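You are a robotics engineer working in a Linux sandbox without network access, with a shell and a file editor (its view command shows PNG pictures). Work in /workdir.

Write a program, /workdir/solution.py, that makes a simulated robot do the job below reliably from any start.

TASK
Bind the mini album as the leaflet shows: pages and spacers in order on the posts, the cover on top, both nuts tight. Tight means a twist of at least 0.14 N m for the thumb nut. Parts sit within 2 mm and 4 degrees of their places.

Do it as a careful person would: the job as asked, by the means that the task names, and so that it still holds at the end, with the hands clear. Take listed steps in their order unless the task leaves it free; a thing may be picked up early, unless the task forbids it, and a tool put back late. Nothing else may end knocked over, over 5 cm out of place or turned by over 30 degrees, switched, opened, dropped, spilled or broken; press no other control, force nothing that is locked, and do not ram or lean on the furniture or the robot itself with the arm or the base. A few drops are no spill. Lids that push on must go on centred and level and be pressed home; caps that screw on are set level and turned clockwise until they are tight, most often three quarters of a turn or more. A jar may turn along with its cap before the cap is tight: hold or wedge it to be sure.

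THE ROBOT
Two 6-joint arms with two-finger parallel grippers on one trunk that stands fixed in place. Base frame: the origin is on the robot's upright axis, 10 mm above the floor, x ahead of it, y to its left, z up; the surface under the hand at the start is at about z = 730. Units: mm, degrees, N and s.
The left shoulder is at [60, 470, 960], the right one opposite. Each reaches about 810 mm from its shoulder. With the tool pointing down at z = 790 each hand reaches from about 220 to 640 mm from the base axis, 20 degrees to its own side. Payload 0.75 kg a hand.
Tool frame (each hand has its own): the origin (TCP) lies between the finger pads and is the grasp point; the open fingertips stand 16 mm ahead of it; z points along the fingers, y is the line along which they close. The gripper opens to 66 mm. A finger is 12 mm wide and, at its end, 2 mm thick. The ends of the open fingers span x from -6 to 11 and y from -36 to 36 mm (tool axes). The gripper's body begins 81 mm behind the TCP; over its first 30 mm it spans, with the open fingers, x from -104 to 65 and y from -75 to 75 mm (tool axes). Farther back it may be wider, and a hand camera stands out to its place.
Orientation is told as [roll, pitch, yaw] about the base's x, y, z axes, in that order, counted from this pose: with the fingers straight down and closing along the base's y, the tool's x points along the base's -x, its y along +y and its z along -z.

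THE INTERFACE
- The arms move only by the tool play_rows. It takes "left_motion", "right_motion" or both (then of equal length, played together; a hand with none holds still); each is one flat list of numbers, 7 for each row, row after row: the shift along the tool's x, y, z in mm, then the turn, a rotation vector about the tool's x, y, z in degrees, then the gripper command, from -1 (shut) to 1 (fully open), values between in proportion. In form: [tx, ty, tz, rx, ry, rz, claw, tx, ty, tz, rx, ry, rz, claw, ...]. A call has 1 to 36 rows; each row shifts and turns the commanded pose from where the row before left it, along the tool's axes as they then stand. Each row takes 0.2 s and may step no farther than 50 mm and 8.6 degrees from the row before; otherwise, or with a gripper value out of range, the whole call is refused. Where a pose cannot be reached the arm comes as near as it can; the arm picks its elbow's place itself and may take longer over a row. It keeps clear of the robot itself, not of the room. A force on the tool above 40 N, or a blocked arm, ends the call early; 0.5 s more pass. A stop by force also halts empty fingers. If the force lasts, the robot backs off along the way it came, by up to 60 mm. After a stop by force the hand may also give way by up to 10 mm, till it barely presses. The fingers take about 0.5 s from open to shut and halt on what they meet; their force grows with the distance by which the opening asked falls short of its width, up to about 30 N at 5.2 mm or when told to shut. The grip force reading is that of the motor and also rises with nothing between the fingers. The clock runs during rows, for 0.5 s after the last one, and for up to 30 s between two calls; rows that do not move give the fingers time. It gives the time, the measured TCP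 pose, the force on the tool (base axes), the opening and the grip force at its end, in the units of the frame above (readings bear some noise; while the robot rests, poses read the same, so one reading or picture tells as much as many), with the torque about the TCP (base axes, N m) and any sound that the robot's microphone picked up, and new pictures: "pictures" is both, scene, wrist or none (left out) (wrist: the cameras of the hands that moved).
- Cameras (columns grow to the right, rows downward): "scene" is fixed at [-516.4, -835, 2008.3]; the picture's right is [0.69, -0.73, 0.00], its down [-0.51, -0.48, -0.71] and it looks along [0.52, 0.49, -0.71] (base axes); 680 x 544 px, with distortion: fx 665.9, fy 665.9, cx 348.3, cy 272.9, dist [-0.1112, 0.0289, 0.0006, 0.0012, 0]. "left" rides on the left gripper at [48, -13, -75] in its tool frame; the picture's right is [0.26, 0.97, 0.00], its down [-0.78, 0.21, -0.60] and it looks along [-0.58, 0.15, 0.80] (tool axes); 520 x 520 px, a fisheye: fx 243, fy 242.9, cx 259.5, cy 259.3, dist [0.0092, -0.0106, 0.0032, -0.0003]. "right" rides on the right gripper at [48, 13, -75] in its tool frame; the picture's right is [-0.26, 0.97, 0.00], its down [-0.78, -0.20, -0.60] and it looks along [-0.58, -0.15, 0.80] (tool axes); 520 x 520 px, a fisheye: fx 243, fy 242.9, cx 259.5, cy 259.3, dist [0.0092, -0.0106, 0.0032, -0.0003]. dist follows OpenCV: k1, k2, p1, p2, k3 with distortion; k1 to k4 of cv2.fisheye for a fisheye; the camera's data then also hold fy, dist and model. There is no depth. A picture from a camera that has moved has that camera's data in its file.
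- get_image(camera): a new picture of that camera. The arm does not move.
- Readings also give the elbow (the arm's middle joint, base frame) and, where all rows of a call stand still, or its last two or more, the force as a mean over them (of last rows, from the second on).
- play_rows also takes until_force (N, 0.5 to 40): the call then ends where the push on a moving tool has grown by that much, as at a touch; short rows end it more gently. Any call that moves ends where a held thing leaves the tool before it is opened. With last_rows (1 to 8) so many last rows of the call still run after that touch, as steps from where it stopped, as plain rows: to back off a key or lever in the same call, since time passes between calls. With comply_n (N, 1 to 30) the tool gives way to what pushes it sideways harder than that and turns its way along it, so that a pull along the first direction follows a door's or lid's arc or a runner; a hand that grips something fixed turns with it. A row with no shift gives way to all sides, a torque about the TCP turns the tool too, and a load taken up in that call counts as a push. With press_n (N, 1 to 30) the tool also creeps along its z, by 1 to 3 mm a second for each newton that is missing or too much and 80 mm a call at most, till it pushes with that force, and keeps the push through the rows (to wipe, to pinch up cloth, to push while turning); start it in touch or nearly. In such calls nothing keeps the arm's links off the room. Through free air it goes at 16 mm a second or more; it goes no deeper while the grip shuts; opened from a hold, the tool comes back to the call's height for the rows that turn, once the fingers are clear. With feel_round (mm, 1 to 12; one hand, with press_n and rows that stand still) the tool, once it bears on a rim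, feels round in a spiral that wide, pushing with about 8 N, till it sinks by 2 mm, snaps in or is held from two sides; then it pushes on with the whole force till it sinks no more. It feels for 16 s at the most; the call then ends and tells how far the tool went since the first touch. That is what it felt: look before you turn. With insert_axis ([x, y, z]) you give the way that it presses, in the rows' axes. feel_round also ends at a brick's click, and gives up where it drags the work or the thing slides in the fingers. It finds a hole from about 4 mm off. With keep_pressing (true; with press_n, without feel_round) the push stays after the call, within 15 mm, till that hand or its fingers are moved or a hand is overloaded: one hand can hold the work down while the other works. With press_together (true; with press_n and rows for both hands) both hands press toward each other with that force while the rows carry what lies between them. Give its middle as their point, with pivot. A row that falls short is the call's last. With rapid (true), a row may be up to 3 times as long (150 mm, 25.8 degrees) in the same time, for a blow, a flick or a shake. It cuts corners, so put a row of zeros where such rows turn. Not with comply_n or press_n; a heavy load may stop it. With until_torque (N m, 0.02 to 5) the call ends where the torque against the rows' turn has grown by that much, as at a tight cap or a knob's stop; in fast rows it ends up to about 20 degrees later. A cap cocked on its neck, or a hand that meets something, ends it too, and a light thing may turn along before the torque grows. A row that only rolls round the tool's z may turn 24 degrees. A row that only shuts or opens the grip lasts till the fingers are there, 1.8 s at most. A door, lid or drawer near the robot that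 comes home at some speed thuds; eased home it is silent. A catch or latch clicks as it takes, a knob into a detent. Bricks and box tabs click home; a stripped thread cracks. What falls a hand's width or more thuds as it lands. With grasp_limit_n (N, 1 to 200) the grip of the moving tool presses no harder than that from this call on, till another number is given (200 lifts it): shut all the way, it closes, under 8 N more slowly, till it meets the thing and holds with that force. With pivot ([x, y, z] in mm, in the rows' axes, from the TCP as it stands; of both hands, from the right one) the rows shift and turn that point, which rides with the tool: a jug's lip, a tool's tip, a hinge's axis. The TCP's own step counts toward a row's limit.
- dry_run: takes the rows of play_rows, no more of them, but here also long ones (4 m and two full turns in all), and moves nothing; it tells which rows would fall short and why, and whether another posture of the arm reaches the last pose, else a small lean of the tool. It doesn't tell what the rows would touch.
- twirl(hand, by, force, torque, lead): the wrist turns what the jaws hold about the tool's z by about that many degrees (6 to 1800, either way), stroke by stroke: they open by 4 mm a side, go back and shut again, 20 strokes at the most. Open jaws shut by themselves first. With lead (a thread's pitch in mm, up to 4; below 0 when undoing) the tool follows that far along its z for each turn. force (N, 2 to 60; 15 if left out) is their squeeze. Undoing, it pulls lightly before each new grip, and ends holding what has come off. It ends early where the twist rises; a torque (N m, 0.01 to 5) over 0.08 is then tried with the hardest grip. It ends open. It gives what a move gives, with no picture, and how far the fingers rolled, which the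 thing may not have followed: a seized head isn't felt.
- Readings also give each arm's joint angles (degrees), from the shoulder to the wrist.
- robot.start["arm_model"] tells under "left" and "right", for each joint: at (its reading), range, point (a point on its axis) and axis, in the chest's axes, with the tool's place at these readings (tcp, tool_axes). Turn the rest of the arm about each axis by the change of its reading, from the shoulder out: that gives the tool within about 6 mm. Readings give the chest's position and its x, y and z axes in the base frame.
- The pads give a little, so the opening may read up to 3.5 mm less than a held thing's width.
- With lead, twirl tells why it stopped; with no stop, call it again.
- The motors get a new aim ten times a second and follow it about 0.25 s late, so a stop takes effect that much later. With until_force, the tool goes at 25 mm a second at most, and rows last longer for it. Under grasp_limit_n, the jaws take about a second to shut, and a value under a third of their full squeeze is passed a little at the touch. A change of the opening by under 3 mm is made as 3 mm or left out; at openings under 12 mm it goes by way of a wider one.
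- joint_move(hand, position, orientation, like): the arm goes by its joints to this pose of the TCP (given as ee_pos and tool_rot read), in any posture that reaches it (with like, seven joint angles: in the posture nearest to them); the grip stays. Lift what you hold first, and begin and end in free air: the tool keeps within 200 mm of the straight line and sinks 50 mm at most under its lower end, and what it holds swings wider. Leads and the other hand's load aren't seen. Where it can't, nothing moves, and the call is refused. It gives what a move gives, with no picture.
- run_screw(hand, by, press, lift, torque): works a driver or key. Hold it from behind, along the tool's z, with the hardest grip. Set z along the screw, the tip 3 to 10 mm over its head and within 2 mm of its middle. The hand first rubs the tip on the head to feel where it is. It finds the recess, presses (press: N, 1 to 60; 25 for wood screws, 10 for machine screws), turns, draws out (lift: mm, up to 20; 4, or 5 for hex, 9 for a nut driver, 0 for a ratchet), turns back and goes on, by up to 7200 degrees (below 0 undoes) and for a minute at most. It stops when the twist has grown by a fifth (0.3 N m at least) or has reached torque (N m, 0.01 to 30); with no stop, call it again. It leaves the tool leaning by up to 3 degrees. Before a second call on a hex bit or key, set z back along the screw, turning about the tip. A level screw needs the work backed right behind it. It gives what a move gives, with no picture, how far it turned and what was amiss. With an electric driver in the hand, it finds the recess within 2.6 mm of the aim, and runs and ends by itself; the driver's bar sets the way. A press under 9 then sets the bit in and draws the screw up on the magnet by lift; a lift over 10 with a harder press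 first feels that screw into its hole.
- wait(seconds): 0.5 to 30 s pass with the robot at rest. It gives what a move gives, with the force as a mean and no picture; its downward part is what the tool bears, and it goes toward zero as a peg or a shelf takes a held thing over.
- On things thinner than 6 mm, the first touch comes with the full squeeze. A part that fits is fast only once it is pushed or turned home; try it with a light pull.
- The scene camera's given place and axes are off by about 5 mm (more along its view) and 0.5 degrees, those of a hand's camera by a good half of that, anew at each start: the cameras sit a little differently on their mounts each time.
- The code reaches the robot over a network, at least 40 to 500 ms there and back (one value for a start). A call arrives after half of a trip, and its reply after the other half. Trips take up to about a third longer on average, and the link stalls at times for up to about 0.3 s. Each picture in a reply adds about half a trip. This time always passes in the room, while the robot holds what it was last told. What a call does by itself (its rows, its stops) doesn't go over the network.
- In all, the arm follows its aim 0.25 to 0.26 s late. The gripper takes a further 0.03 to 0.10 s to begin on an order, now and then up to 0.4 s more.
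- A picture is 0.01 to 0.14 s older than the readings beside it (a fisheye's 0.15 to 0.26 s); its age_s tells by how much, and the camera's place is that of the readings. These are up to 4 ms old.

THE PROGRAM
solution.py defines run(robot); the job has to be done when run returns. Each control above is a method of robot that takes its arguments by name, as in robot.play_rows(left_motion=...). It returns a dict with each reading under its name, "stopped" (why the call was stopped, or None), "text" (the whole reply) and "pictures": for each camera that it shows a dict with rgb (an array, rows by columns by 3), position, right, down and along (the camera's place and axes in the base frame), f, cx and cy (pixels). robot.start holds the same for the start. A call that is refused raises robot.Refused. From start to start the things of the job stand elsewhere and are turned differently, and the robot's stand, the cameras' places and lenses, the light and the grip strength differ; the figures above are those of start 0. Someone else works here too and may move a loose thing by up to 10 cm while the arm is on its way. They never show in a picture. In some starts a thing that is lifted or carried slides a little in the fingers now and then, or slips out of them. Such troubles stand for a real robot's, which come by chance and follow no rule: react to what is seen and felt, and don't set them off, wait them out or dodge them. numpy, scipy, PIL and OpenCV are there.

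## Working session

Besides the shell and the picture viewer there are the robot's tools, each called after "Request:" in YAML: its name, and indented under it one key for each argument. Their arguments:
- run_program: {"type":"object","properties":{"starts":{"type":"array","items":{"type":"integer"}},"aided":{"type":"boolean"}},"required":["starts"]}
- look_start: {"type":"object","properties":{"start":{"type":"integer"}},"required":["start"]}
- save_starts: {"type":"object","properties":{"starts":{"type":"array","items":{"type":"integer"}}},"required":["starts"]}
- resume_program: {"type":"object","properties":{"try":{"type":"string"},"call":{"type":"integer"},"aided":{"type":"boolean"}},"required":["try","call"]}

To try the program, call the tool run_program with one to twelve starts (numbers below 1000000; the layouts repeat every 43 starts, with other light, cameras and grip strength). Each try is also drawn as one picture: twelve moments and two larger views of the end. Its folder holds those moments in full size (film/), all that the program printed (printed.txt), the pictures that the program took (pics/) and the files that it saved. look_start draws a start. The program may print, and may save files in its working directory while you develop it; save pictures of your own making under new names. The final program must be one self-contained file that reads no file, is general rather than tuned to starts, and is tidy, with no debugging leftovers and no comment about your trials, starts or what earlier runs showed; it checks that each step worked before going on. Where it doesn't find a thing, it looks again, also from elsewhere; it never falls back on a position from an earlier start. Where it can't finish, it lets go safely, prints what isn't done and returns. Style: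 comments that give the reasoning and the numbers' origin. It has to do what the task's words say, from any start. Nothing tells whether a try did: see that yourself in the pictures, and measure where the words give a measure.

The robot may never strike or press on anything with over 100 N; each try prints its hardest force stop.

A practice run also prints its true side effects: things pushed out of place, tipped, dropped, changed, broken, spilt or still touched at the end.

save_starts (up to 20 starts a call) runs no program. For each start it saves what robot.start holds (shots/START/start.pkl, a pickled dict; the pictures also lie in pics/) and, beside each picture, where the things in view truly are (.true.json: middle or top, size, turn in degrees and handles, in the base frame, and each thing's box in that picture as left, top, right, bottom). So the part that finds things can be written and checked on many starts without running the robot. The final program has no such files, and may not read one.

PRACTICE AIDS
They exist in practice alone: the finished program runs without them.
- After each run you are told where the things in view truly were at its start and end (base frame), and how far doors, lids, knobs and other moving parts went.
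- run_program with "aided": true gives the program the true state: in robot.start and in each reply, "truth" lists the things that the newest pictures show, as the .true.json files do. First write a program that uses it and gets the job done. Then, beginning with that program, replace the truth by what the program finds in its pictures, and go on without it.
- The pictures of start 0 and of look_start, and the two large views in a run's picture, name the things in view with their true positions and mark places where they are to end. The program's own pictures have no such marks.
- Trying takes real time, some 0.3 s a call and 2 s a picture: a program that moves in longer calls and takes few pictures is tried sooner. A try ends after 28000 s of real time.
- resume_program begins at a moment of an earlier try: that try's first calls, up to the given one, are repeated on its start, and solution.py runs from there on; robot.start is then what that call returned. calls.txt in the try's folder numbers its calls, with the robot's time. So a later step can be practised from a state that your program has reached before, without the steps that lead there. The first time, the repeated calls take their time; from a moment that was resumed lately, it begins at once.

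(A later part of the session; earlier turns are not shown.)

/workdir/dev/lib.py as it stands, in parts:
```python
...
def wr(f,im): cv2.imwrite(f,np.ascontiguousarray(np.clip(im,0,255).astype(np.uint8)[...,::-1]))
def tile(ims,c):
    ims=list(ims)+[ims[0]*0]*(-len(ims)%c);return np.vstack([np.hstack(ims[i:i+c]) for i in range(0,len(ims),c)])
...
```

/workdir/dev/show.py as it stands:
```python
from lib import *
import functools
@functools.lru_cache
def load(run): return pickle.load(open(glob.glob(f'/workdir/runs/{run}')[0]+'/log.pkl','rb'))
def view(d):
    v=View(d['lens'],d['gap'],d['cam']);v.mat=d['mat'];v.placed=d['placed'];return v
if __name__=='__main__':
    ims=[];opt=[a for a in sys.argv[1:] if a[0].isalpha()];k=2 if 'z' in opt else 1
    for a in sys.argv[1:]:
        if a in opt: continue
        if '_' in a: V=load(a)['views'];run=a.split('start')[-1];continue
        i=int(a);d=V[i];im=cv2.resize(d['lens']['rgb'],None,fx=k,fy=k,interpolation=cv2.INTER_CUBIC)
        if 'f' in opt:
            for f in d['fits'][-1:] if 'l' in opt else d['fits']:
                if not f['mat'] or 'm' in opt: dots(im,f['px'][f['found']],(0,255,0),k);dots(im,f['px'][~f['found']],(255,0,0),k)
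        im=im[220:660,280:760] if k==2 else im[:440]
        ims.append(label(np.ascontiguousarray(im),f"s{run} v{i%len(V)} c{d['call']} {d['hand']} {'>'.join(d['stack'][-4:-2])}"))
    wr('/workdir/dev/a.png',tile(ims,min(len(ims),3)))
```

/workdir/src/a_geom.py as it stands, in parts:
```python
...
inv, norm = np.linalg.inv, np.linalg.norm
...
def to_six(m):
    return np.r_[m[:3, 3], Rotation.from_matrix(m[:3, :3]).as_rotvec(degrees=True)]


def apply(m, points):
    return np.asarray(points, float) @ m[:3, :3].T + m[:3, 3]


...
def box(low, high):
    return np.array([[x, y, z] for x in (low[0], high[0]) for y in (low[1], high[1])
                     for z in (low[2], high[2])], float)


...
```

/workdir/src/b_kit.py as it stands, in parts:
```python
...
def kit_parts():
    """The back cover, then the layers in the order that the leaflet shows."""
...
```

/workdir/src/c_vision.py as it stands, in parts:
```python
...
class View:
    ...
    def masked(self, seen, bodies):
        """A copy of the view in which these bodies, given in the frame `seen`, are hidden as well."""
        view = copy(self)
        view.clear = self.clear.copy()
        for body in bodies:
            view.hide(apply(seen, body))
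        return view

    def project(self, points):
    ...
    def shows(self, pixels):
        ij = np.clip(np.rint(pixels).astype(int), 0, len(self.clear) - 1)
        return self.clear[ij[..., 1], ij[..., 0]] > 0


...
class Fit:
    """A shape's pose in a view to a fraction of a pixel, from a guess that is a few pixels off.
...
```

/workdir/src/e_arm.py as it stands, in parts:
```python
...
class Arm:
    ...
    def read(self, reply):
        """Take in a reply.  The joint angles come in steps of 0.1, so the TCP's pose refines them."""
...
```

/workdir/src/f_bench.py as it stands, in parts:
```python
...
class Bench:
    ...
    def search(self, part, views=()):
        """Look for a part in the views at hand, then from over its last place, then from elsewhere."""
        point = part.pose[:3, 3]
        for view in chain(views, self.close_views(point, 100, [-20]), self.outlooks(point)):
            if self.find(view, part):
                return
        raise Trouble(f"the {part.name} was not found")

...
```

View /workdir/dev/a.png

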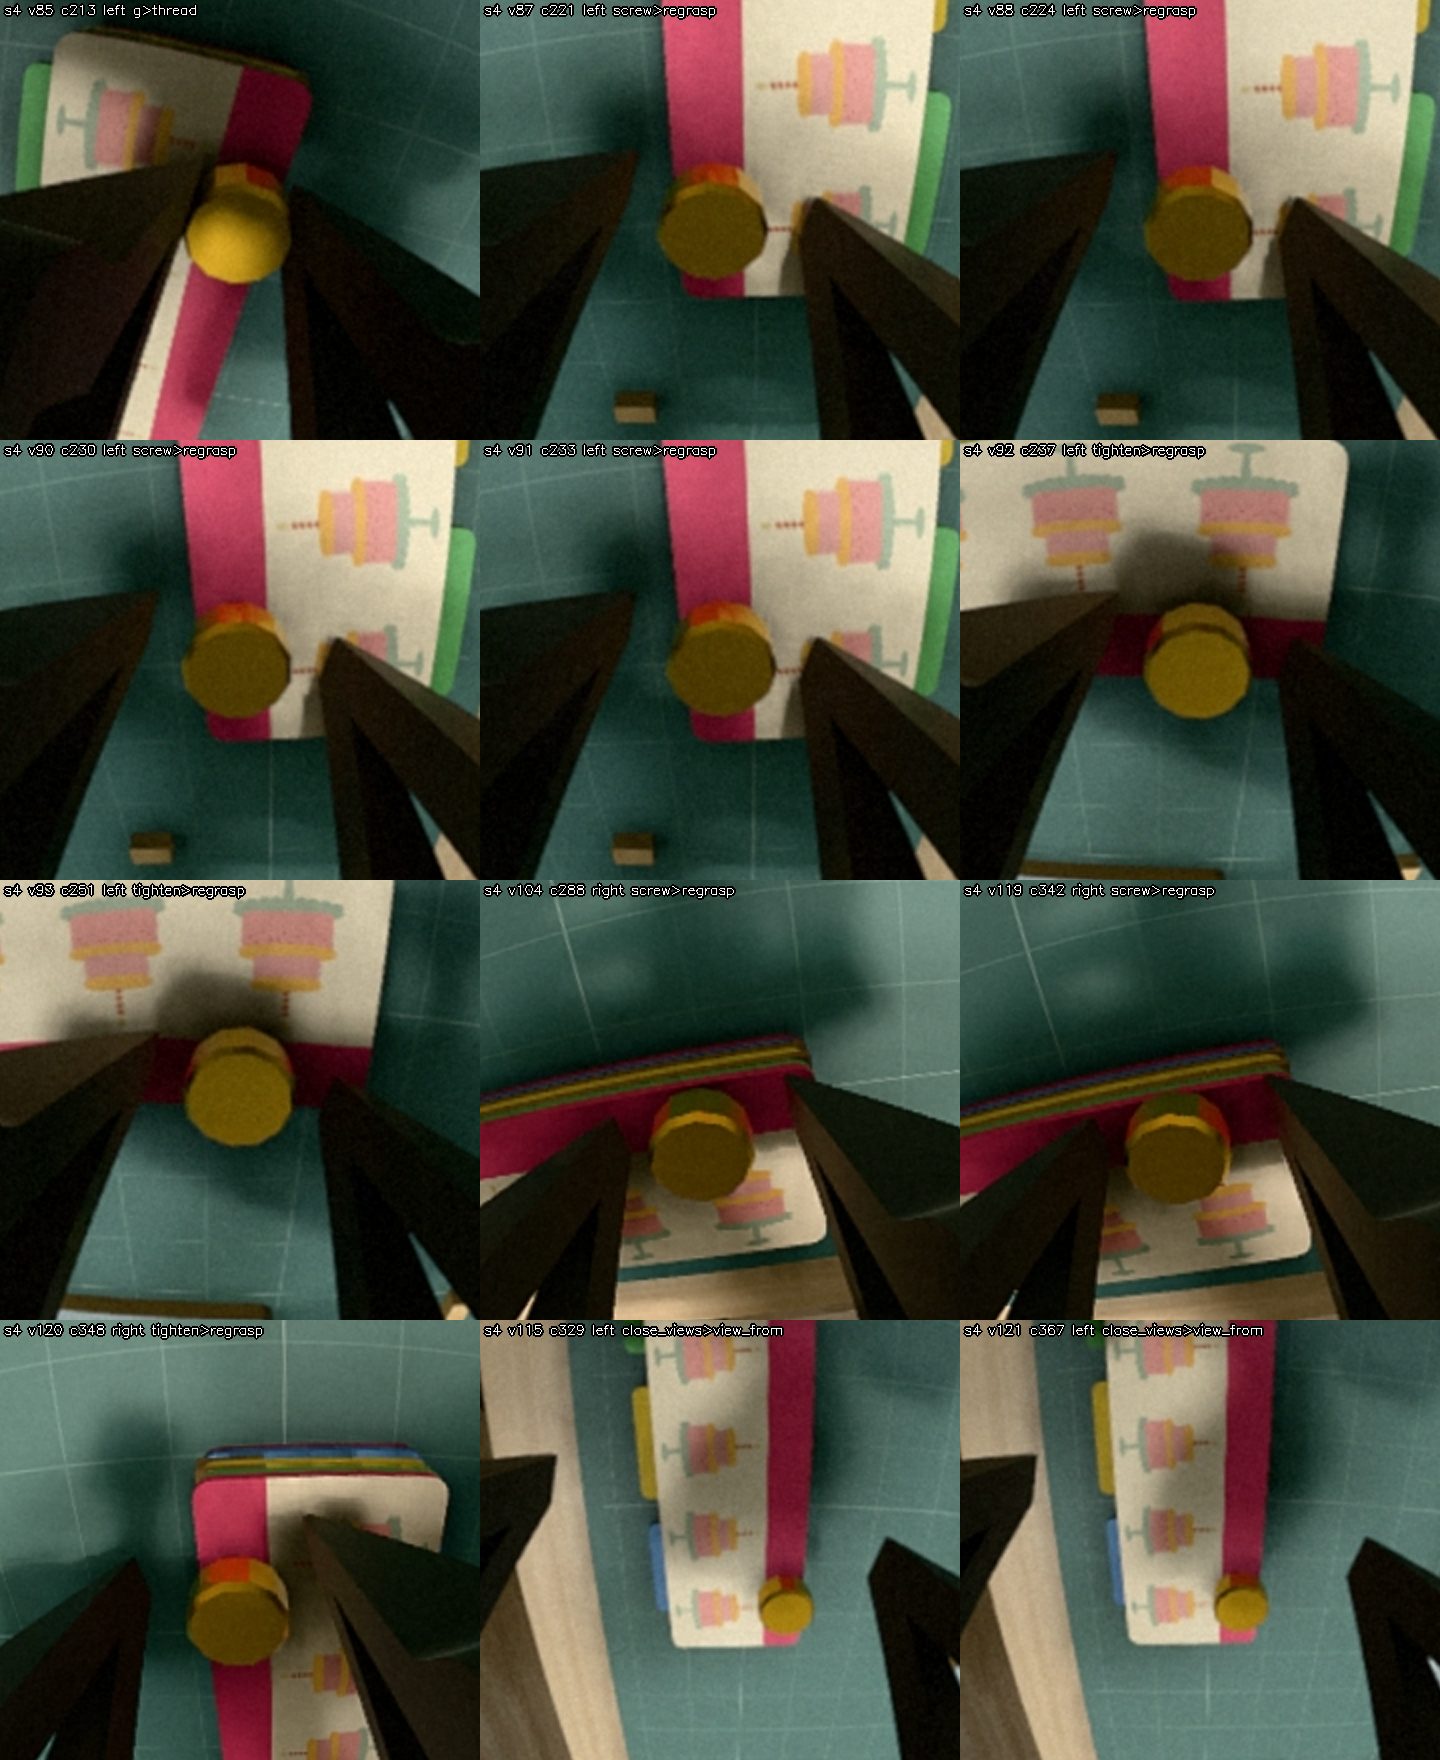

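```bash
cd /workdir/dev && cat > ft.py <<'E'
from show import *
C=load(sys.argv[1])['calls']
for i in range(int(sys.argv[2])-1,int(sys.argv[3])):
    n,k,r=C[i];h='left' if 'left_motion' in k else 'right';o='right' if h=='left' else 'left'
    m=np.reshape(k.get(h+'_motion',[0]*7),(-1,7))
    print(i+1,h[0],f"roll{m[:,5].sum():5.0f} claw{m[-1,6]:5.1f}",r[h+'_ee_pos'],r[h+'_joint angles'][6],r[h+'_ft_force'],r[h+'_ft_torque'],r[h+'_finger_gap'],'| other',r[o+'_ft_force'],'STOP' if r['stopped'] else '')
E
python ft.py 038_start4 212 259;echo; python ft.py 038_start4 339 362
```

```text
212 l roll    0 claw -1.0 [326.0, 68.8, 784.8] -19.8 [1.6, -1.7, 2.9] [0.23, 0.03, -0.01] 17.7 | other [2.9, 1.6, -3.8] 

339 r roll    0 claw  0.0 [350.7, -46.6, 780.7] -144.4 [0.8, 1.6, 3.0] [-0.16, 0.05, 0.01] 34.5 | other [1.8, -1.5, 15.1] 
340 r roll    0 claw -1.0 [350.8, -46.8, 780.3] -144.6 [1.7, 2.3, 2.5] [-0.18, 0.08, 0.0] 18.9 | other [1.8, -2.0, 15.8] 
341 r roll  290 claw -1.0 [351.0, -48.1, 779.8] 144.0 [-1.1, -2.8, 7.8] [0.21, -0.07, 0.1] 18.9 | other [1.7, -2.1, 15.6] 
342 r roll -289 claw  0.0 [350.1, -48.8, 777.9] -143.6 [-3.1, -3.1, 1.9] [0.15, -0.15, 0.0] 34.8 | other [1.2, -1.5, 15.2] 
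343 r roll    1 claw  0.0 [348.4, -48.5, 779.0] -143.6 [-1.9, -0.3, 2.9] [-0.21, 0.05, -0.01] 34.8 | other [2.0, -0.4, 14.7] 
344 r roll    0 claw  0.0 [349.5, -48.3, 778.0] -143.4 [-2.3, -3.0, 2.0] [-0.18, 0.14, 0.02] 34.8 | other [0.5, -1.3, 15.9] 
345 r roll    0 claw -1.0 [349.7, -47.8, 778.0] -143.4 [0.8, 2.0, 4.0] [-0.11, 0.22, 0.0] 17.7 | other [1.4, -1.9, 14.2] 
346 r roll  288 claw -1.0 [349.3, -47.6, 777.7] -130.8 [1.5, 2.4, 5.2] [0.1, -0.12, -0.16] 17.7 | other [0.9, -0.9, 0.8] STOP
347 l roll   -1 claw -1.0 [297.4, 70.5, 782.7] -157.0 [2.1, -4.0, 13.7] [0.15, -0.05, 0.11] 0.0 | other [2.5, 3.8, -0.9] 
348 r roll   72 claw  0.0 [351.9, -49.2, 777.8] -60.7 [3.3, 5.3, 0.1] [-0.21, 0.08, 0.03] 34.5 | other [1.6, -0.7, 14.6] 
349 r roll   -1 claw  0.0 [344.8, -42.2, 780.2] -60.8 [1.0, 1.3, 2.5] [-0.18, 0.08, -0.03] 34.5 | other [1.6, -1.2, 14.7] 
350 r roll    1 claw  0.0 [345.2, -44.3, 777.8] -60.9 [-7.0, -7.7, 3.4] [0.12, -0.09, -0.01] 34.5 | other [0.3, -1.0, 14.3] 
351 r roll    0 claw  0.0 [345.5, -44.3, 777.7] -60.7 [-5.0, -6.5, 5.5] [-0.24, 0.19, 0.03] 34.8 | other [1.3, -1.0, 13.2] 
352 r roll    0 claw  0.0 [345.7, -44.2, 777.7] -60.2 [-7.9, -9.2, 6.0] [-0.18, 0.29, 0.0] 35.1 | other [-0.1, -0.8, 14.3] 
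353 r roll    0 claw -1.0 [347.2, -43.7, 777.6] -60.0 [-5.3, -7.9, 11.2] [-0.02, -0.05, 0.06] 18.9 | other [1.4, -1.1, 13.9] 
354 r roll    5 claw -1.0 [347.9, -44.1, 777.6] -55.7 [-3.0, -4.4, 8.2] [-0.19, 0.2, 0.06] 18.6 | other [1.2, -1.2, 14.7] 
355 r roll    5 claw -1.0 [348.3, -44.4, 777.8] -50.3 [-5.4, -9.3, 7.2] [0.1, 0.03, 0.06] 18.6 | other [1.6, -1.4, 15.0] 
356 r roll    5 claw -1.0 [349.2, -45.0, 777.7] -45.3 [-3.2, -6.0, 5.7] [-0.08, 0.07, 0.0] 18.0 | other [1.1, -0.4, 15.2] 
357 r roll    5 claw -1.0 [349.3, -45.5, 777.7] -40.8 [-5.4, -9.4, 4.7] [0.13, -0.05, 0.1] 17.7 | other [0.6, -1.1, 14.6] 
358 r roll    5 claw -1.0 [349.6, -45.8, 777.7] -35.9 [-4.9, -10.7, 5.7] [0.09, -0.01, 0.14] 17.7 | other [0.3, -1.3, 14.8] 
359 r roll    5 claw -1.0 [349.8, -45.9, 777.7] -31.1 [-3.8, -7.5, 7.4] [-0.06, 0.13, 0.18] 17.7 | other [1.2, -1.0, 14.4] 
360 r roll    5 claw -1.0 [349.9, -46.0, 777.6] -26.4 [-7.0, -13.0, 5.6] [0.02, -0.17, 0.29] 17.7 | other [0.9, -0.8, 14.6] 
361 r roll    5 claw -1.0 [350.1, -46.1, 777.6] -21.5 [-6.7, -12.3, 4.3] [-0.01, -0.15, 0.32] 17.7 | other [0.9, -0.8, 15.0] 
362 r roll    0 claw -0.1 [350.8, -45.9, 777.7] -20.1 [-5.2, -8.6, 3.6] [-0.15, 0.13, 0.01] 29.7 | other [1.9, -1.5, 14.7] Traceback (most recent call last):
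  File "/workdir/dev/ft.py", line 6, in <module>
    print(i+1,h[0],f"roll{m[:,5].sum():5.0f} claw{m[-1,6]:5.1f}",r[h+'_ee_pos'],r[h+'_joint angles'][6],r[h+'_ft_force'],r[h+'_ft_torque'],r[h+'_finger_gap'],'| other',r[o+'_ft_force'],'STOP' if r['stopped'] else '')
                                                                 ~^^^^^^^^^^^^^
KeyError: 'right_ee_pos'
```

View /workdir/runs/038_start4/film.png

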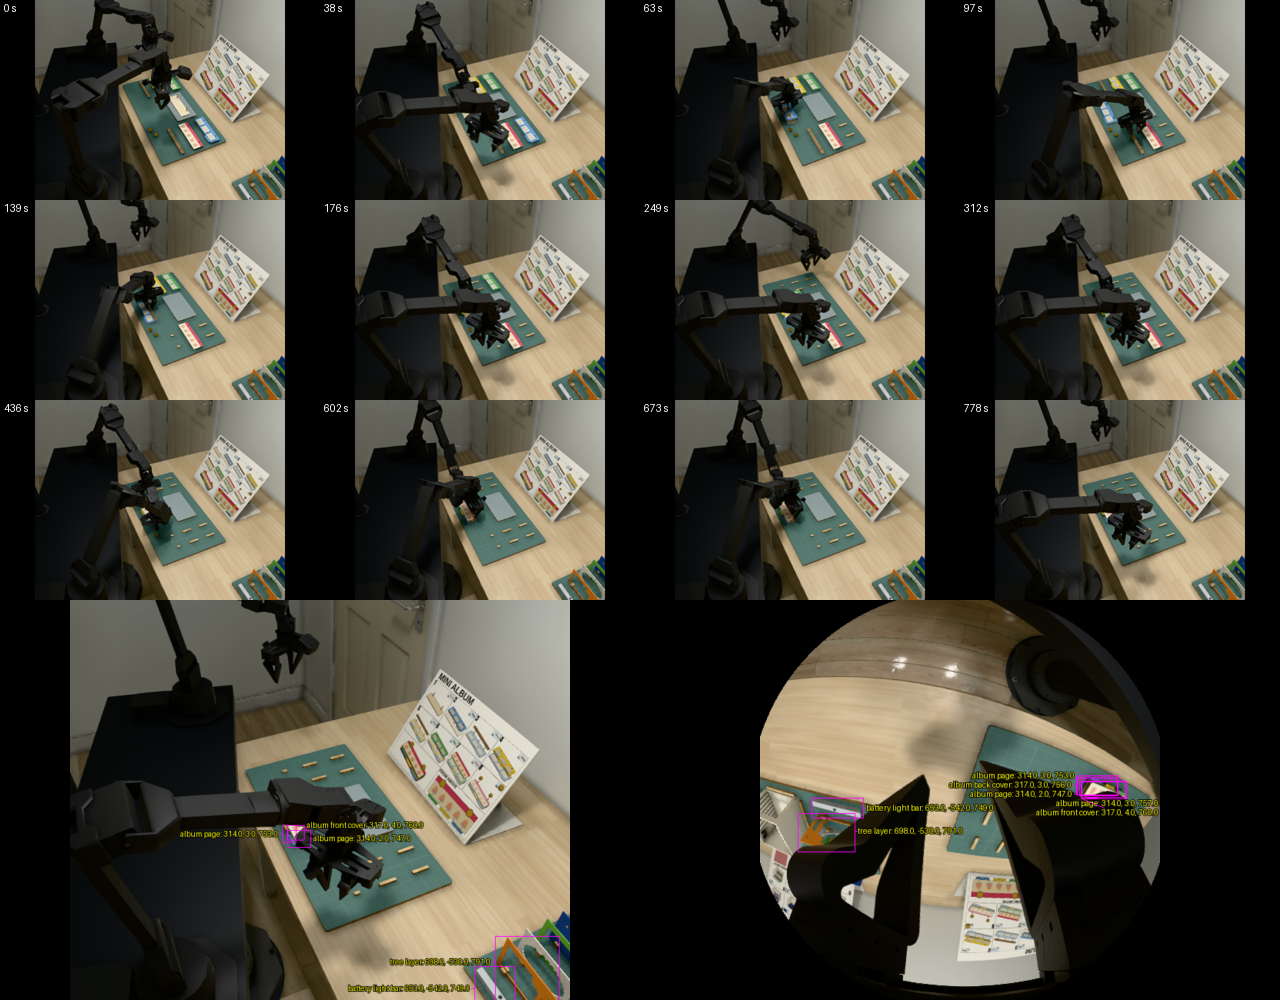

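```bash
cd /workdir/dev && sed -i 's/    n,k,r=C\[i\];/    n,k,r=C[i]\n    if n!="play_rows": continue\n    /' ft.py && python ft.py 038_start4 212 259 | sed 's/| other.*\]//' 
```

```text
212 l roll    0 claw -1.0 [326.0, 68.8, 784.8] -19.8 [1.6, -1.7, 2.9] [0.23, 0.03, -0.01] 17.7  
214 l roll    0 claw -1.0 [325.6, 69.2, 784.7] -19.8 [-1.0, 3.3, 1.1] [-0.2, -0.17, -0.03] 17.7  
215 r roll  -65 claw -1.0 [333.3, -66.6, 803.9] -125.9 [-4.9, -5.8, 4.3] [0.04, 0.11, 0.16] 0.0  
216 r roll    0 claw -1.0 [333.3, -64.4, 786.0] -128.5 [-4.9, -6.1, 3.6] [0.08, 0.1, 0.17] 0.0  
217 r roll    0 claw -1.0 [333.1, -63.4, 782.5] -129.3 [-5.3, -4.9, 7.4] [0.0, 0.11, 0.14] 0.0  
218 r roll    1 claw -1.0 [333.5, -63.1, 782.3] -129.3 [0.2, 1.4, 8.5] [-0.02, -0.15, -0.16] 0.0  
219 r roll    1 claw -1.0 [333.7, -62.7, 782.3] -129.6 [-0.3, 1.0, 14.2] [0.09, 0.04, 0.0] 0.0  
220 l roll  125 claw -1.0 [325.0, 69.7, 784.8] -144.9 [1.0, 1.5, 1.3] [-0.14, -0.17, -0.04] 17.7  
221 l roll -290 claw  0.0 [324.7, 69.6, 784.8] 144.3 [2.1, -2.4, 2.0] [0.22, 0.09, -0.01] 34.5  
222 l roll    0 claw -1.0 [324.7, 69.6, 784.8] 144.5 [-3.2, 4.3, 0.7] [-0.2, -0.11, -0.04] 18.9  
223 l roll  290 claw -1.0 [324.3, 69.5, 784.6] -144.0 [-1.6, 1.0, -0.3] [0.15, -0.08, -0.01] 18.9  
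224 l roll -289 claw  0.0 [324.6, 69.3, 784.5] 144.0 [2.0, -2.5, 2.6] [0.12, 0.04, 0.0] 34.8  
225 l roll    0 claw -1.0 [324.6, 69.2, 784.5] 144.1 [0.0, 0.0, 2.6] [0.09, 0.1, 0.04] 18.6  
226 l roll  289 claw -1.0 [324.4, 69.5, 784.1] -144.3 [-4.4, 6.3, -0.3] [0.05, -0.22, -0.02] 18.3  
227 l roll -289 claw  0.0 [323.2, 70.0, 783.2] 144.0 [2.5, -4.6, 0.8] [0.11, 0.12, 0.03] 34.5  
228 l roll    0 claw -1.0 [323.2, 70.0, 783.2] 144.1 [-2.4, 3.3, 0.3] [-0.25, -0.23, -0.04] 18.3  
229 l roll  289 claw -1.0 [322.3, 69.8, 783.2] -144.0 [-2.9, 3.8, -0.1] [-0.14, -0.21, -0.01] 17.7  
230 l roll -289 claw  0.0 [322.0, 70.5, 783.4] 144.0 [-5.4, 8.1, 1.0] [-0.18, -0.14, -0.02] 34.8  
231 l roll    0 claw -1.0 [322.1, 70.5, 783.4] 144.0 [-0.4, 1.7, 1.5] [0.2, 0.21, 0.01] 18.9  
232 l roll  289 claw -1.0 [321.8, 70.1, 783.1] -144.0 [-2.7, 4.6, -0.4] [-0.14, -0.09, 0.09] 18.9  
233 l roll -289 claw  0.0 [322.8, 70.5, 783.0] 143.8 [-1.1, 3.4, 0.0] [-0.08, -0.04, -0.03] 34.8  
234 l roll    0 claw -1.0 [322.7, 70.4, 783.0] 144.2 [1.1, -2.0, 1.1] [0.22, 0.26, -0.04] 18.6  
235 l roll  289 claw -1.0 [322.2, 69.7, 782.7] -110.3 [-1.5, 1.9, 0.6] [-0.07, 0.02, -0.07] 18.3  STOP
236 r roll    2 claw -1.0 [333.6, -62.1, 782.6] -129.5 [2.9, 2.5, 13.4] [-0.02, -0.04, 0.03] 0.0  
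237 l roll -170 claw  0.0 [321.9, 69.5, 782.7] 59.6 [2.2, -4.4, 0.2] [0.16, 0.06, -0.04] 34.2  
238 l roll    0 claw  0.0 [322.9, 70.1, 782.9] 59.6 [3.0, -4.8, 0.8] [0.24, 0.1, 0.0] 34.2  
239 l roll    0 claw  0.0 [324.9, 69.6, 782.8] 59.2 [-0.8, 0.2, 0.5] [0.16, 0.06, -0.05] 34.2  
240 l roll    0 claw -1.0 [325.3, 69.0, 782.6] 59.1 [1.6, -2.7, 3.5] [0.11, 0.11, 0.03] 18.6  
241 l roll    5 claw -1.0 [325.4, 68.8, 782.6] 55.4 [3.6, -6.4, 6.1] [0.23, 0.24, 0.23] 18.9  
242 l roll    5 claw -1.0 [325.4, 68.6, 782.5] 50.5 [4.7, -7.6, 4.6] [0.2, 0.19, 0.2] 18.9  
243 l roll    5 claw -1.0 [325.9, 68.3, 782.4] 45.4 [2.4, -6.3, 3.5] [0.24, 0.18, 0.19] 18.9  
244 l roll    5 claw -1.0 [325.8, 68.1, 782.3] 39.9 [2.1, -5.8, 0.8] [0.27, 0.08, 0.17] 18.9  
245 l roll    5 claw -1.0 [325.7, 67.6, 782.5] 35.3 [2.3, -6.8, 1.1] [0.13, 0.2, 0.22] 18.9  
246 l roll    5 claw -1.0 [325.3, 67.5, 782.5] 30.0 [-2.2, 1.1, -0.7] [-0.2, -0.15, 0.11] 18.9  
247 l roll    5 claw -1.0 [325.0, 67.4, 782.4] 24.9 [-3.3, 0.7, 0.0] [-0.21, -0.19, 0.04] 18.6  
248 l roll    5 claw -1.0 [324.8, 67.2, 782.4] 20.2 [1.0, -5.7, 0.4] [0.13, 0.2, 0.18] 18.6  
249 l roll    5 claw -1.0 [324.6, 67.1, 782.4] 14.9 [-1.3, -3.0, 0.6] [-0.19, -0.14, 0.11] 18.3  
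250 l roll    5 claw -1.0 [324.2, 67.2, 782.4] 10.4 [-2.0, -2.6, 0.1] [-0.16, -0.19, 0.16] 18.3  
251 l roll  -50 claw  0.0 [325.6, 69.7, 781.7] 58.7 [-1.9, 2.9, 0.2] [-0.04, -0.08, -0.07] 34.2  
252 l roll    0 claw -1.0 [325.5, 69.6, 781.7] 58.9 [-0.9, 2.0, 0.0] [-0.04, 0.05, 0.0] 18.3  
253 l roll    5 claw -1.0 [325.3, 69.4, 781.7] 54.6 [-2.1, 0.5, 0.1] [-0.1, -0.13, 0.17] 18.3  
254 l roll    5 claw -1.0 [325.6, 69.2, 781.7] 50.0 [2.4, -4.9, 0.6] [0.25, 0.15, 0.24] 18.3  
255 l roll    5 claw -1.0 [325.4, 68.7, 781.8] 44.9 [-3.4, 1.1, 0.4] [-0.05, -0.15, 0.18] 18.3  
256 l roll    5 claw -1.0 [325.2, 68.6, 781.8] 40.4 [2.1, -6.2, -0.9] [0.05, 0.23, 0.3] 18.6  
257 l roll    5 claw -1.0 [324.9, 68.4, 781.8] 34.9 [1.6, -7.2, -0.7] [0.15, 0.1, 0.24] 18.6  
258 l roll    5 claw -1.0 [324.7, 68.4, 781.8] 30.4 [0.5, -2.4, -0.4] [-0.05, 0.12, 0.32] 18.9  
259 l roll    0 claw -0.1 [325.6, 68.8, 782.0] 29.4 [1.3, -2.2, 0.4] [-0.14, -0.05, 0.03] 30.9  
```

```bash
cd /workdir/dev && cat > turns.py <<'E'
import re,glob,sys
for run in sorted(sum((glob.glob('/workdir/runs/'+g) for g in sys.argv[1:]),[])):
    try: L=open(run+'/notes.txt').read().split('\n')
    except: continue
    tot=None;out=[]
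    for l in L:
        m=re.search(r' peck \[(-?[\d.]+)\] (.*)',l)
        if m: out.append(f'\n   peck {m[1]} {m[2]}');tot=0
        m=re.search(r' stroke ([\d.-]+)',l)
        if m and tot is not None: tot+=float(m[1])
        if '# tighten' in l and tot is not None: out.append(f' T@{tot/360:.2f}')
        m=re.search(r'twist \[(.*)\] (.*)',l)
        if m: out.append(' ('+' '.join(str(round(float(x)*100)) for x in m[1].split(',') if x)+')'+('ok' if 'ok' in m[2] else ''))
        if 'TROUBLE' in l: out.append(' <'+l.split('TROUBLE ')[1][:30]+'>')
    print(run.split('/')[-1],''.join(out))
E
python turns.py '02[5-9]*' '03*'; cd ..; python - <<'E'
import pickle
C=pickle.load(open('runs/038_start4/log.pkl','rb'))['calls']
print(C[234][2]['text'])
import collections
ks=collections.Counter(k for c in C for k in c[2]);print(ks)
E
```

```text
025_start2 
026_start2 
026_start3 
027_start2 
028_start2 
029_start2 
   peck -5.88 [ 4.43  0.01 -5.88 -0.18 -0.68  0.4 ]
030_start2 
031_start2 
032_start2 
033_start2 
034_start4  <the blue page is out of reach > <the blue page is out of reach > <the blue page is out of reach > <the blue page is out of reach > <the blue page is out of reach > <the blue page is out of reach > <the blue page is out of reach > <the blue page is out of reach > <the blue page is out of reach > <the blue page is out of reach > <the blue page is out of reach > <the blue page is out of reach >
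035_start4 
   peck -6.02 [ 1.75  0.7  -6.02 -0.06 -0.52  0.01] T@5.84
   peck -5.51 [ 1.75  1.49 -5.51  0.09 -0.05  0.23] T@5.94 T@6.08 <the album was not found ['run'> <the album was not found ['run'> <the album was not found ['run'> <the album was not found ['run'>
035_start7 
   peck -4.71 [-0.52 -1.63 -4.71  0.17  0.06  0.13] T@5.88 <the nut is not seen in the fin>
   peck -5. [ 0.28  0.67 -5.    0.09 -0.27 -0.11] T@6.07
036_start11 
   peck -4.17 [ 0.01  1.12 -4.17  0.07 -0.01 -0.28] T@6.28 (22 28 25 18 11 8 7 9 18 22) (23 17 31 24 31)ok
   peck -3.81 [ 0.    0.27 -3.81 -0.18 -0.17 -0.01] <the nut is not on its post ['r> <a nut is not on its post ['run> <the fingers did not close on t> <the fingers did not close on t>
036_start5  <the nut is not seen in the fin> <the nut is not seen in the fin> <the nut is not seen in the fin> <the thumb nut is not where it >
036_start6  <the nut is not seen in the fin>
   peck -5.17 [ 1.43  1.68 -5.17  0.37 -0.05 -0.09] T@6.10 (18 26 18 31)ok
   peck -5.8 [-0.68  1.97 -5.8   0.56  0.61 -0.31] T@5.93 (27 30)ok <the right arm was stopped (out> <the album was not found ['run'> <the album was not found ['run'> <the album was not found ['run'>
037_start11 
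037_start4 
037_start5 
037_start6 
038_start11  <the nut slid in the fingers ['> <the nut slid in the fingers ['> <the nut slid in the fingers ['> <the nut slid in the fingers ['>
038_start4  <the left arm was stopped (stop> <the album is not where it was >
   peck -3.79 [-0.19  0.02 -3.79 -0.11 -0.13 -0.15] T@4.26 (23 20 19 17 22 11 4 18 11 16) (17 24 18 30 24 32)ok
   peck -6.18 [ 0.66  1.29 -6.18  0.36 -0.48 -0.4 ] <the nut is not on its post ['r> <the nut is not on its post ['r> T@6.18 (6 6 0 10 14 18 29 32)ok
038_start5  <the right arm was stopped (sto> <the left arm was stopped (stop> <the left arm was stopped (stop> <a nut is not where it was ['ru> <the nut slid in the fingers ['>
038_start6 
   peck -5.21 [ 0.43  2.69 -5.21  0.32 -0.29 -0.1 ] T@5.99 (23 23 32 26)ok
   peck -5.79 [ 0.04 -0.11 -5.79 -0.09 -0.05  0.23] T@5.94 (25 27 32)ok
time: 487.2
left_ee_pos: [322.2, 69.7, 782.7]
left_tool_rot: [-3.4, -0.1, -168.2]
left_ft_force: [-1.5, 1.9, 0.6]
left_ft_torque: [-0.07, 0.02, -0.07]
left_finger_gap: 18.3
left_finger_force: 33.0
left_joint angles: [57.3, 40.5, 0.0, 83.3, -1.4, 59.4, -110.3]
left_elbow: [190.1, 267.9, 1148.9]
right_ee_pos: [333.2, -62.2, 782.9]
right_tool_rot: [1.7, -49.8, 105.5]
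right_ft_force: [-2.8, -2.6, 3.6]
right_ft_torque: [-0.1, -0.17, -0.05]
right_finger_gap: 0.0
right_finger_force: 23.4
right_joint angles: [39.4, 39.4, 0.0, 104.4, 77.7, 46.6, -129.5]
right_elbow: [243.0, -319.9, 1154.1]
left joints allow a turn about the tool's z of: [60.0, -280.0]
chest position: [-0.2, -0.2, 960.1]
chest axes: [[1.0, 0.0, 0.0001], [0.0, 1.0, 0.0], [-0.0001, 0.0, 1.0]]
stopped in row 13 (left hand): the torque grew by the amount asked; the commanded pose is now the measured one
Counter({'stopped': 368, 'text': 368, 'time': 357, 'left_ee_pos': 357, 'left_tool_rot': 357, 'left_ft_force': 357, 'left_ft_torque': 357, 'left_finger_gap': 357, 'left_finger_force': 357, 'left_joint angles': 357, 'left_elbow': 357, 'right_ee_pos': 357, 'right_tool_rot': 357, 'right_ft_force': 357, 'right_ft_torque': 357, 'right_finger_gap': 357, 'right_finger_force': 357, 'right_joint angles': 357, 'right_elbow': 357, 'chest position': 357, 'chest axes': 357, "left joints allow a turn about the tool's z of": 187, "right joints allow a turn about the tool's z of": 170, 'left_mean force': 39, 'right_mean force': 39, 'taken': 11, 'stopped in row 9 (left hand)': 1, 'stopped in row 13 (left hand)': 1, 'stopped in row 3 (right hand)': 1})
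```

```bash
cd /workdir/dev && grep -E 'LAYER|  low' ../runs/038_start4/notes.txt; cat > x5.py <<'E'
from show import *
V=load(sys.argv[1])['views'];part=kit_parts()[-1]
for i in range(int(sys.argv[2]),int(sys.argv[3])):
    d=V[i];v=view(d)
    c=[f for f in d['fits'] if not f['mat'] and f['share']>.5 and abs((inv(v.mat)@f['seen'])[2,3]-18)<4]
    if not c: continue
    s=c[0]['seen']
    vm=v.masked(s,[box((x-10,8,3),(x+10,28,22)) for x in(-55,55)] if i>int(sys.argv[4]) else [])
    f=Fit(vm,s,part.shape,(3,3,3,3,3,3));P=inv(v.mat)@f.seen
    print(i,d['hand'],d['stack'][-3],round(f.share,2),round(f.count),to_six(P),apply(P,part.holes)[:,2]-18,np.sqrt(np.diag(f.cov))[2:5])
E
python x5.py 038_start4 67 122 80
```

```text
[c43 v15]   low [ 0.    0.01  7.62 -0.11  0.01  0.  ]
[c45 v16] LAYER blue page [-0.61 -0.17 -0.07  0.02  0.12  0.01]
[c71 v25]   low [ 0.07 -0.1   2.94  0.92  0.63 -0.01]
[c73 v26] LAYER first spacer [ 0.06 -1.21 -0.23  0.5   0.27  0.1 ]
[c93 v32]   low [ 0.01 -0.01  3.56  0.07  0.07 -0.  ]
[c95 v33] LAYER yellow page [ 0.15  0.53  0.52 -0.14 -0.04  0.29]
[c115 v39]   low [-0.01 -0.02  4.83  0.07 -0.03  0.  ]
[c117 v40] LAYER second spacer [-0.18 -0.55  0.12 -0.    0.   -0.22]
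[c167 v61]   low [ 1.01 -0.19  5.52  0.74  3.87 -0.02]
[c169 v62] LAYER green page [ 0.77 -0.31  0.56 -0.58 -0.11  0.07]
[c182 v68]   low [-0.14 -0.19  5.5   0.6  -0.45  0.  ]
[c184 v69] LAYER front cover [-0.21 -0.13  1.22  2.33 -0.06  0.  ]
69 right measure_layer 0.92 160 [ -29.07 -108.76   19.23    2.4    -0.07   -0.42] [1.93 2.04] [0.12 0.43 0.11]
83 left thread 0.89 56 [ -29.13 -108.72   19.32    1.14   -0.18   -0.45] [1.51 1.84] [0.49 1.9  0.31]
87 left regrasp 0.98 64 [ -28.84 -108.75   18.83   -0.16    0.97   -0.4 ] [ 1.71 -0.16] [0.47 0.89 0.23]
88 left regrasp 0.98 63 [ -28.83 -109.37   19.19    0.52    0.81    0.09] [2.13 0.58] [0.55 1.   0.22]
89 left regrasp 0.98 62 [ -28.8  -109.51   19.12    0.56    0.91    0.11] [2.18 0.42] [0.47 0.85 0.23]
90 left regrasp 1.0 62 [ -29.33 -110.31   18.83   -0.06    0.89    0.79] [ 1.66 -0.04] [0.47 0.87 0.23]
91 left regrasp 0.98 62 [ -29.3  -110.4    19.32    0.55    0.71    0.84] [2.17 0.82] [0.52 0.94 0.22]
92 left regrasp 0.66 33 [ -28.43 -110.62   17.99    0.     -0.      0.91] [-0.01 -0.  ] [2.89 2.99 2.84]
93 left regrasp 0.86 43 [ -28.9  -110.7    18.56    0.39    0.74    0.74] [ 1.4  -0.02] [2.42 0.94 1.77]
100 right thread 0.89 39 [ -28.65 -110.54   20.04    0.39    0.15    0.62] [2.31 2.02] [1.28 1.82 1.11]
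104 right regrasp 0.54 27 [ -30.45 -110.78   18.3    -0.03    0.07    0.39] [0.36 0.22] [1.98 1.45 1.01]
105 right regrasp 0.6 28 [ -30.17 -111.14   18.02   -0.15    0.39   -0.18] [ 0.35 -0.39] [1.94 1.43 0.78]
106 right regrasp 0.55 25 [ -30.19 -111.84   18.45    0.38   -0.01   -0.48] [0.56 0.58] [1.95 1.42 0.77]
107 right view_from 1.0 110 [ -30.05 -112.17   18.69    0.6    -0.22   -0.53] [0.67 1.08] [0.22 0.71 0.24]
109 right regrasp 0.97 68 [ -29.87 -112.24   18.03   -0.4     0.33   -0.64] [ 0.22 -0.41] [2.13 1.51 0.86]
110 right regrasp 0.8 51 [ -30.17 -111.91   18.37    0.2    -0.06   -0.51] [0.38 0.49] [1.94 1.49 0.66]
111 right regrasp 0.5 22 [ -29.28 -113.64   18.4     0.17    0.67   -2.21] [ 1.1 -0.2] [1.91 1.46 0.82]
112 right regrasp 0.63 31 [ -29.55 -113.69   18.44   -0.12    0.47   -2.  ] [ 0.86 -0.05] [1.89 1.43 0.76]
113 right regrasp 0.55 25 [ -28.85 -113.94   18.24    0.08    0.47   -2.35] [ 0.71 -0.19] [1.87 1.4  0.79]
114 right regrasp 0.63 31 [ -28.39 -108.21   18.45    0.28    0.05    1.9 ] [0.58 0.49] [1.8  1.49 0.8 ]
115 left view_from 0.99 109 [ -28.14 -108.42   18.9     0.73    0.25    1.82] [1.36 0.91] [0.27 0.83 0.2 ]
117 right regrasp 0.99 67 [ -27.97 -108.56   18.08   -0.28    0.35    1.62] [ 0.33 -0.34] [2.11 1.49 0.81]
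118 right regrasp 0.7 42 [ -28.26 -108.38   18.24    0.2    -0.09    1.87] [0.22 0.39] [2.03 1.51 0.93]
119 right regrasp 0.55 23 [ -27.44 -109.05   18.44   -0.45    0.3     0.97] [0.59 0.  ] [1.96 1.5  1.18]
120 right regrasp 0.94 63 [ -27.13 -109.27   18.23   -0.62   -0.05    1.3 ] [-0.    0.08] [0.56 0.74 0.22]
121 left view_from 1.0 107 [ -27.07 -110.08   18.93   -0.85    0.18    0.46] [0.84 0.48] [0.3  0.91 0.22]
```

```bash
cd /workdir/dev && cat > lay.py <<'E'
import re,glob,sys,numpy as np
for run in sorted(sum((glob.glob('/workdir/runs/'+g) for g in sys.argv[1:]),[])):
    try: L=open(run+'/notes.txt').read().split('\n')
    except: continue
    o=[];low=0
    for l in L:
        m=re.search(r'  low \[(.*)\]',l)
        if m: low=float(m[1].split()[2])
        m=re.search(r'LAYER (.*) \[(.*?)\]',l)
        if m:
            v=np.array(m[2].split(),float);y=0 if 'spacer' in m[1] else 18
            h=[v[2]+np.radians(v[3])*y-np.radians(v[4])*x for x in(-55,55)]
            o.append(f'{m[1][:2]}({low:.0f}) {h[0]:4.1f} {h[1]:4.1f}')
    if o: print(f"{run.split('/')[-1]:12}",' | '.join(o))
E
python lay.py '02[5-9]*' '03*'; cat > x6.py <<'E'
from show import *
ims=[]
for run in ('038_start4','038_start11','038_start6'):
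  V=load(run)['views'];n=0
  for i,d in enumerate(V):
    if 'lay_back_cover' in d['stack'] and d['stack'][-3] in('pick','put') and 'make_room' not in d['stack']:
        f=[f for f in d['fits'] if not f['mat']][-1];v=view(d)
        for x in(-55,55):
            p=apply(f['seen'],[x,18,17])
            if norm(p)<150 and n<4 and v.shows(v.project(p)):
                c=v.project(p).astype(int);n+=1
                im=cv2.resize(np.ascontiguousarray(v.lens['rgb'][c[1]-35:c[1]+35,c[0]-35:c[0]+35]),None,fx=5,fy=5,interpolation=cv2.INTER_CUBIC)
                ims.append(np.uint8(255*(im/255)**.7))
wr('a.png',tile(ims,4))
E
python x6.py
```

```text
027_start2   bl(2)  0.1  0.0 | fi(3) -0.1 -0.4 | ye(3) -0.0  0.2 | se(4) -0.3  0.2 | gr(2) -0.0  0.2 | fr(4)  0.6  1.3
035_start4   bl(8)  0.0 -0.2 | fi(1)  0.2 -0.0 | ye(4)  0.3  0.4 | se(4)  7.2  1.9 | se(4) -0.0 -0.4 | gr(4)  0.2  0.5 | fr(4)  1.9  2.1
035_start7   bl(3)  0.2 -0.2 | fi(2)  0.1  0.3 | ye(5)  0.3  0.4 | se(2)  0.0  0.1 | gr(-0)  0.2  0.5 | fr(4)  0.9  2.2
036_start11  bl(9) -0.1  0.2 | fi(4)  0.2 -0.7 | ye(1)  0.1  0.2 | se(2)  0.2  0.7 | gr(4)  0.1  0.4 | fr(1)  1.8  1.9
036_start5   bl(5) -0.1 -0.2 | fi(1) -0.0  0.2 | ye(-0)  0.6  0.5 | se(5)  0.0  0.0 | gr(6)  4.7  4.7 | gr(6)  0.2  0.6 | fr(3)  0.6  1.6
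036_start6   bl(6) -0.2 -0.3 | fi(6) -0.0 -0.4 | ye(2)  0.3  0.5 | se(3)  0.1  0.1 | gr(5)  4.9  5.0 | gr(5)  0.1  0.6 | fr(3)  1.6  1.5
038_start11  bl(6) -0.0  0.3 | fi(5) -0.2 -0.2 | ye(4)  0.2  0.2 | se(1)  0.4  0.6 | gr(3)  0.2  0.5 | fr(8)  0.5  0.6
038_start4   bl(8)  0.1 -0.2 | fi(3)  0.0 -0.5 | ye(4)  0.4  0.5 | se(5)  0.1  0.1 | gr(6)  0.3  0.5 | fr(6)  1.9  2.0
038_start5   bl(1) -0.1 -0.2 | fi(3) -0.1 -0.2 | ye(3)  0.6  0.4 | se(4)  0.1  0.1 | gr(6)  4.6  4.7 | gr(6)  0.3  0.4 | fr(4)  0.3  0.5
038_start6   bl(4) -0.0 -0.2 | fi(5)  0.1 -0.1 | ye(4)  0.3  0.5 | se(5)  0.7  0.1 | gr(4)  0.3  0.5 | fr(5)  1.7  1.6
```

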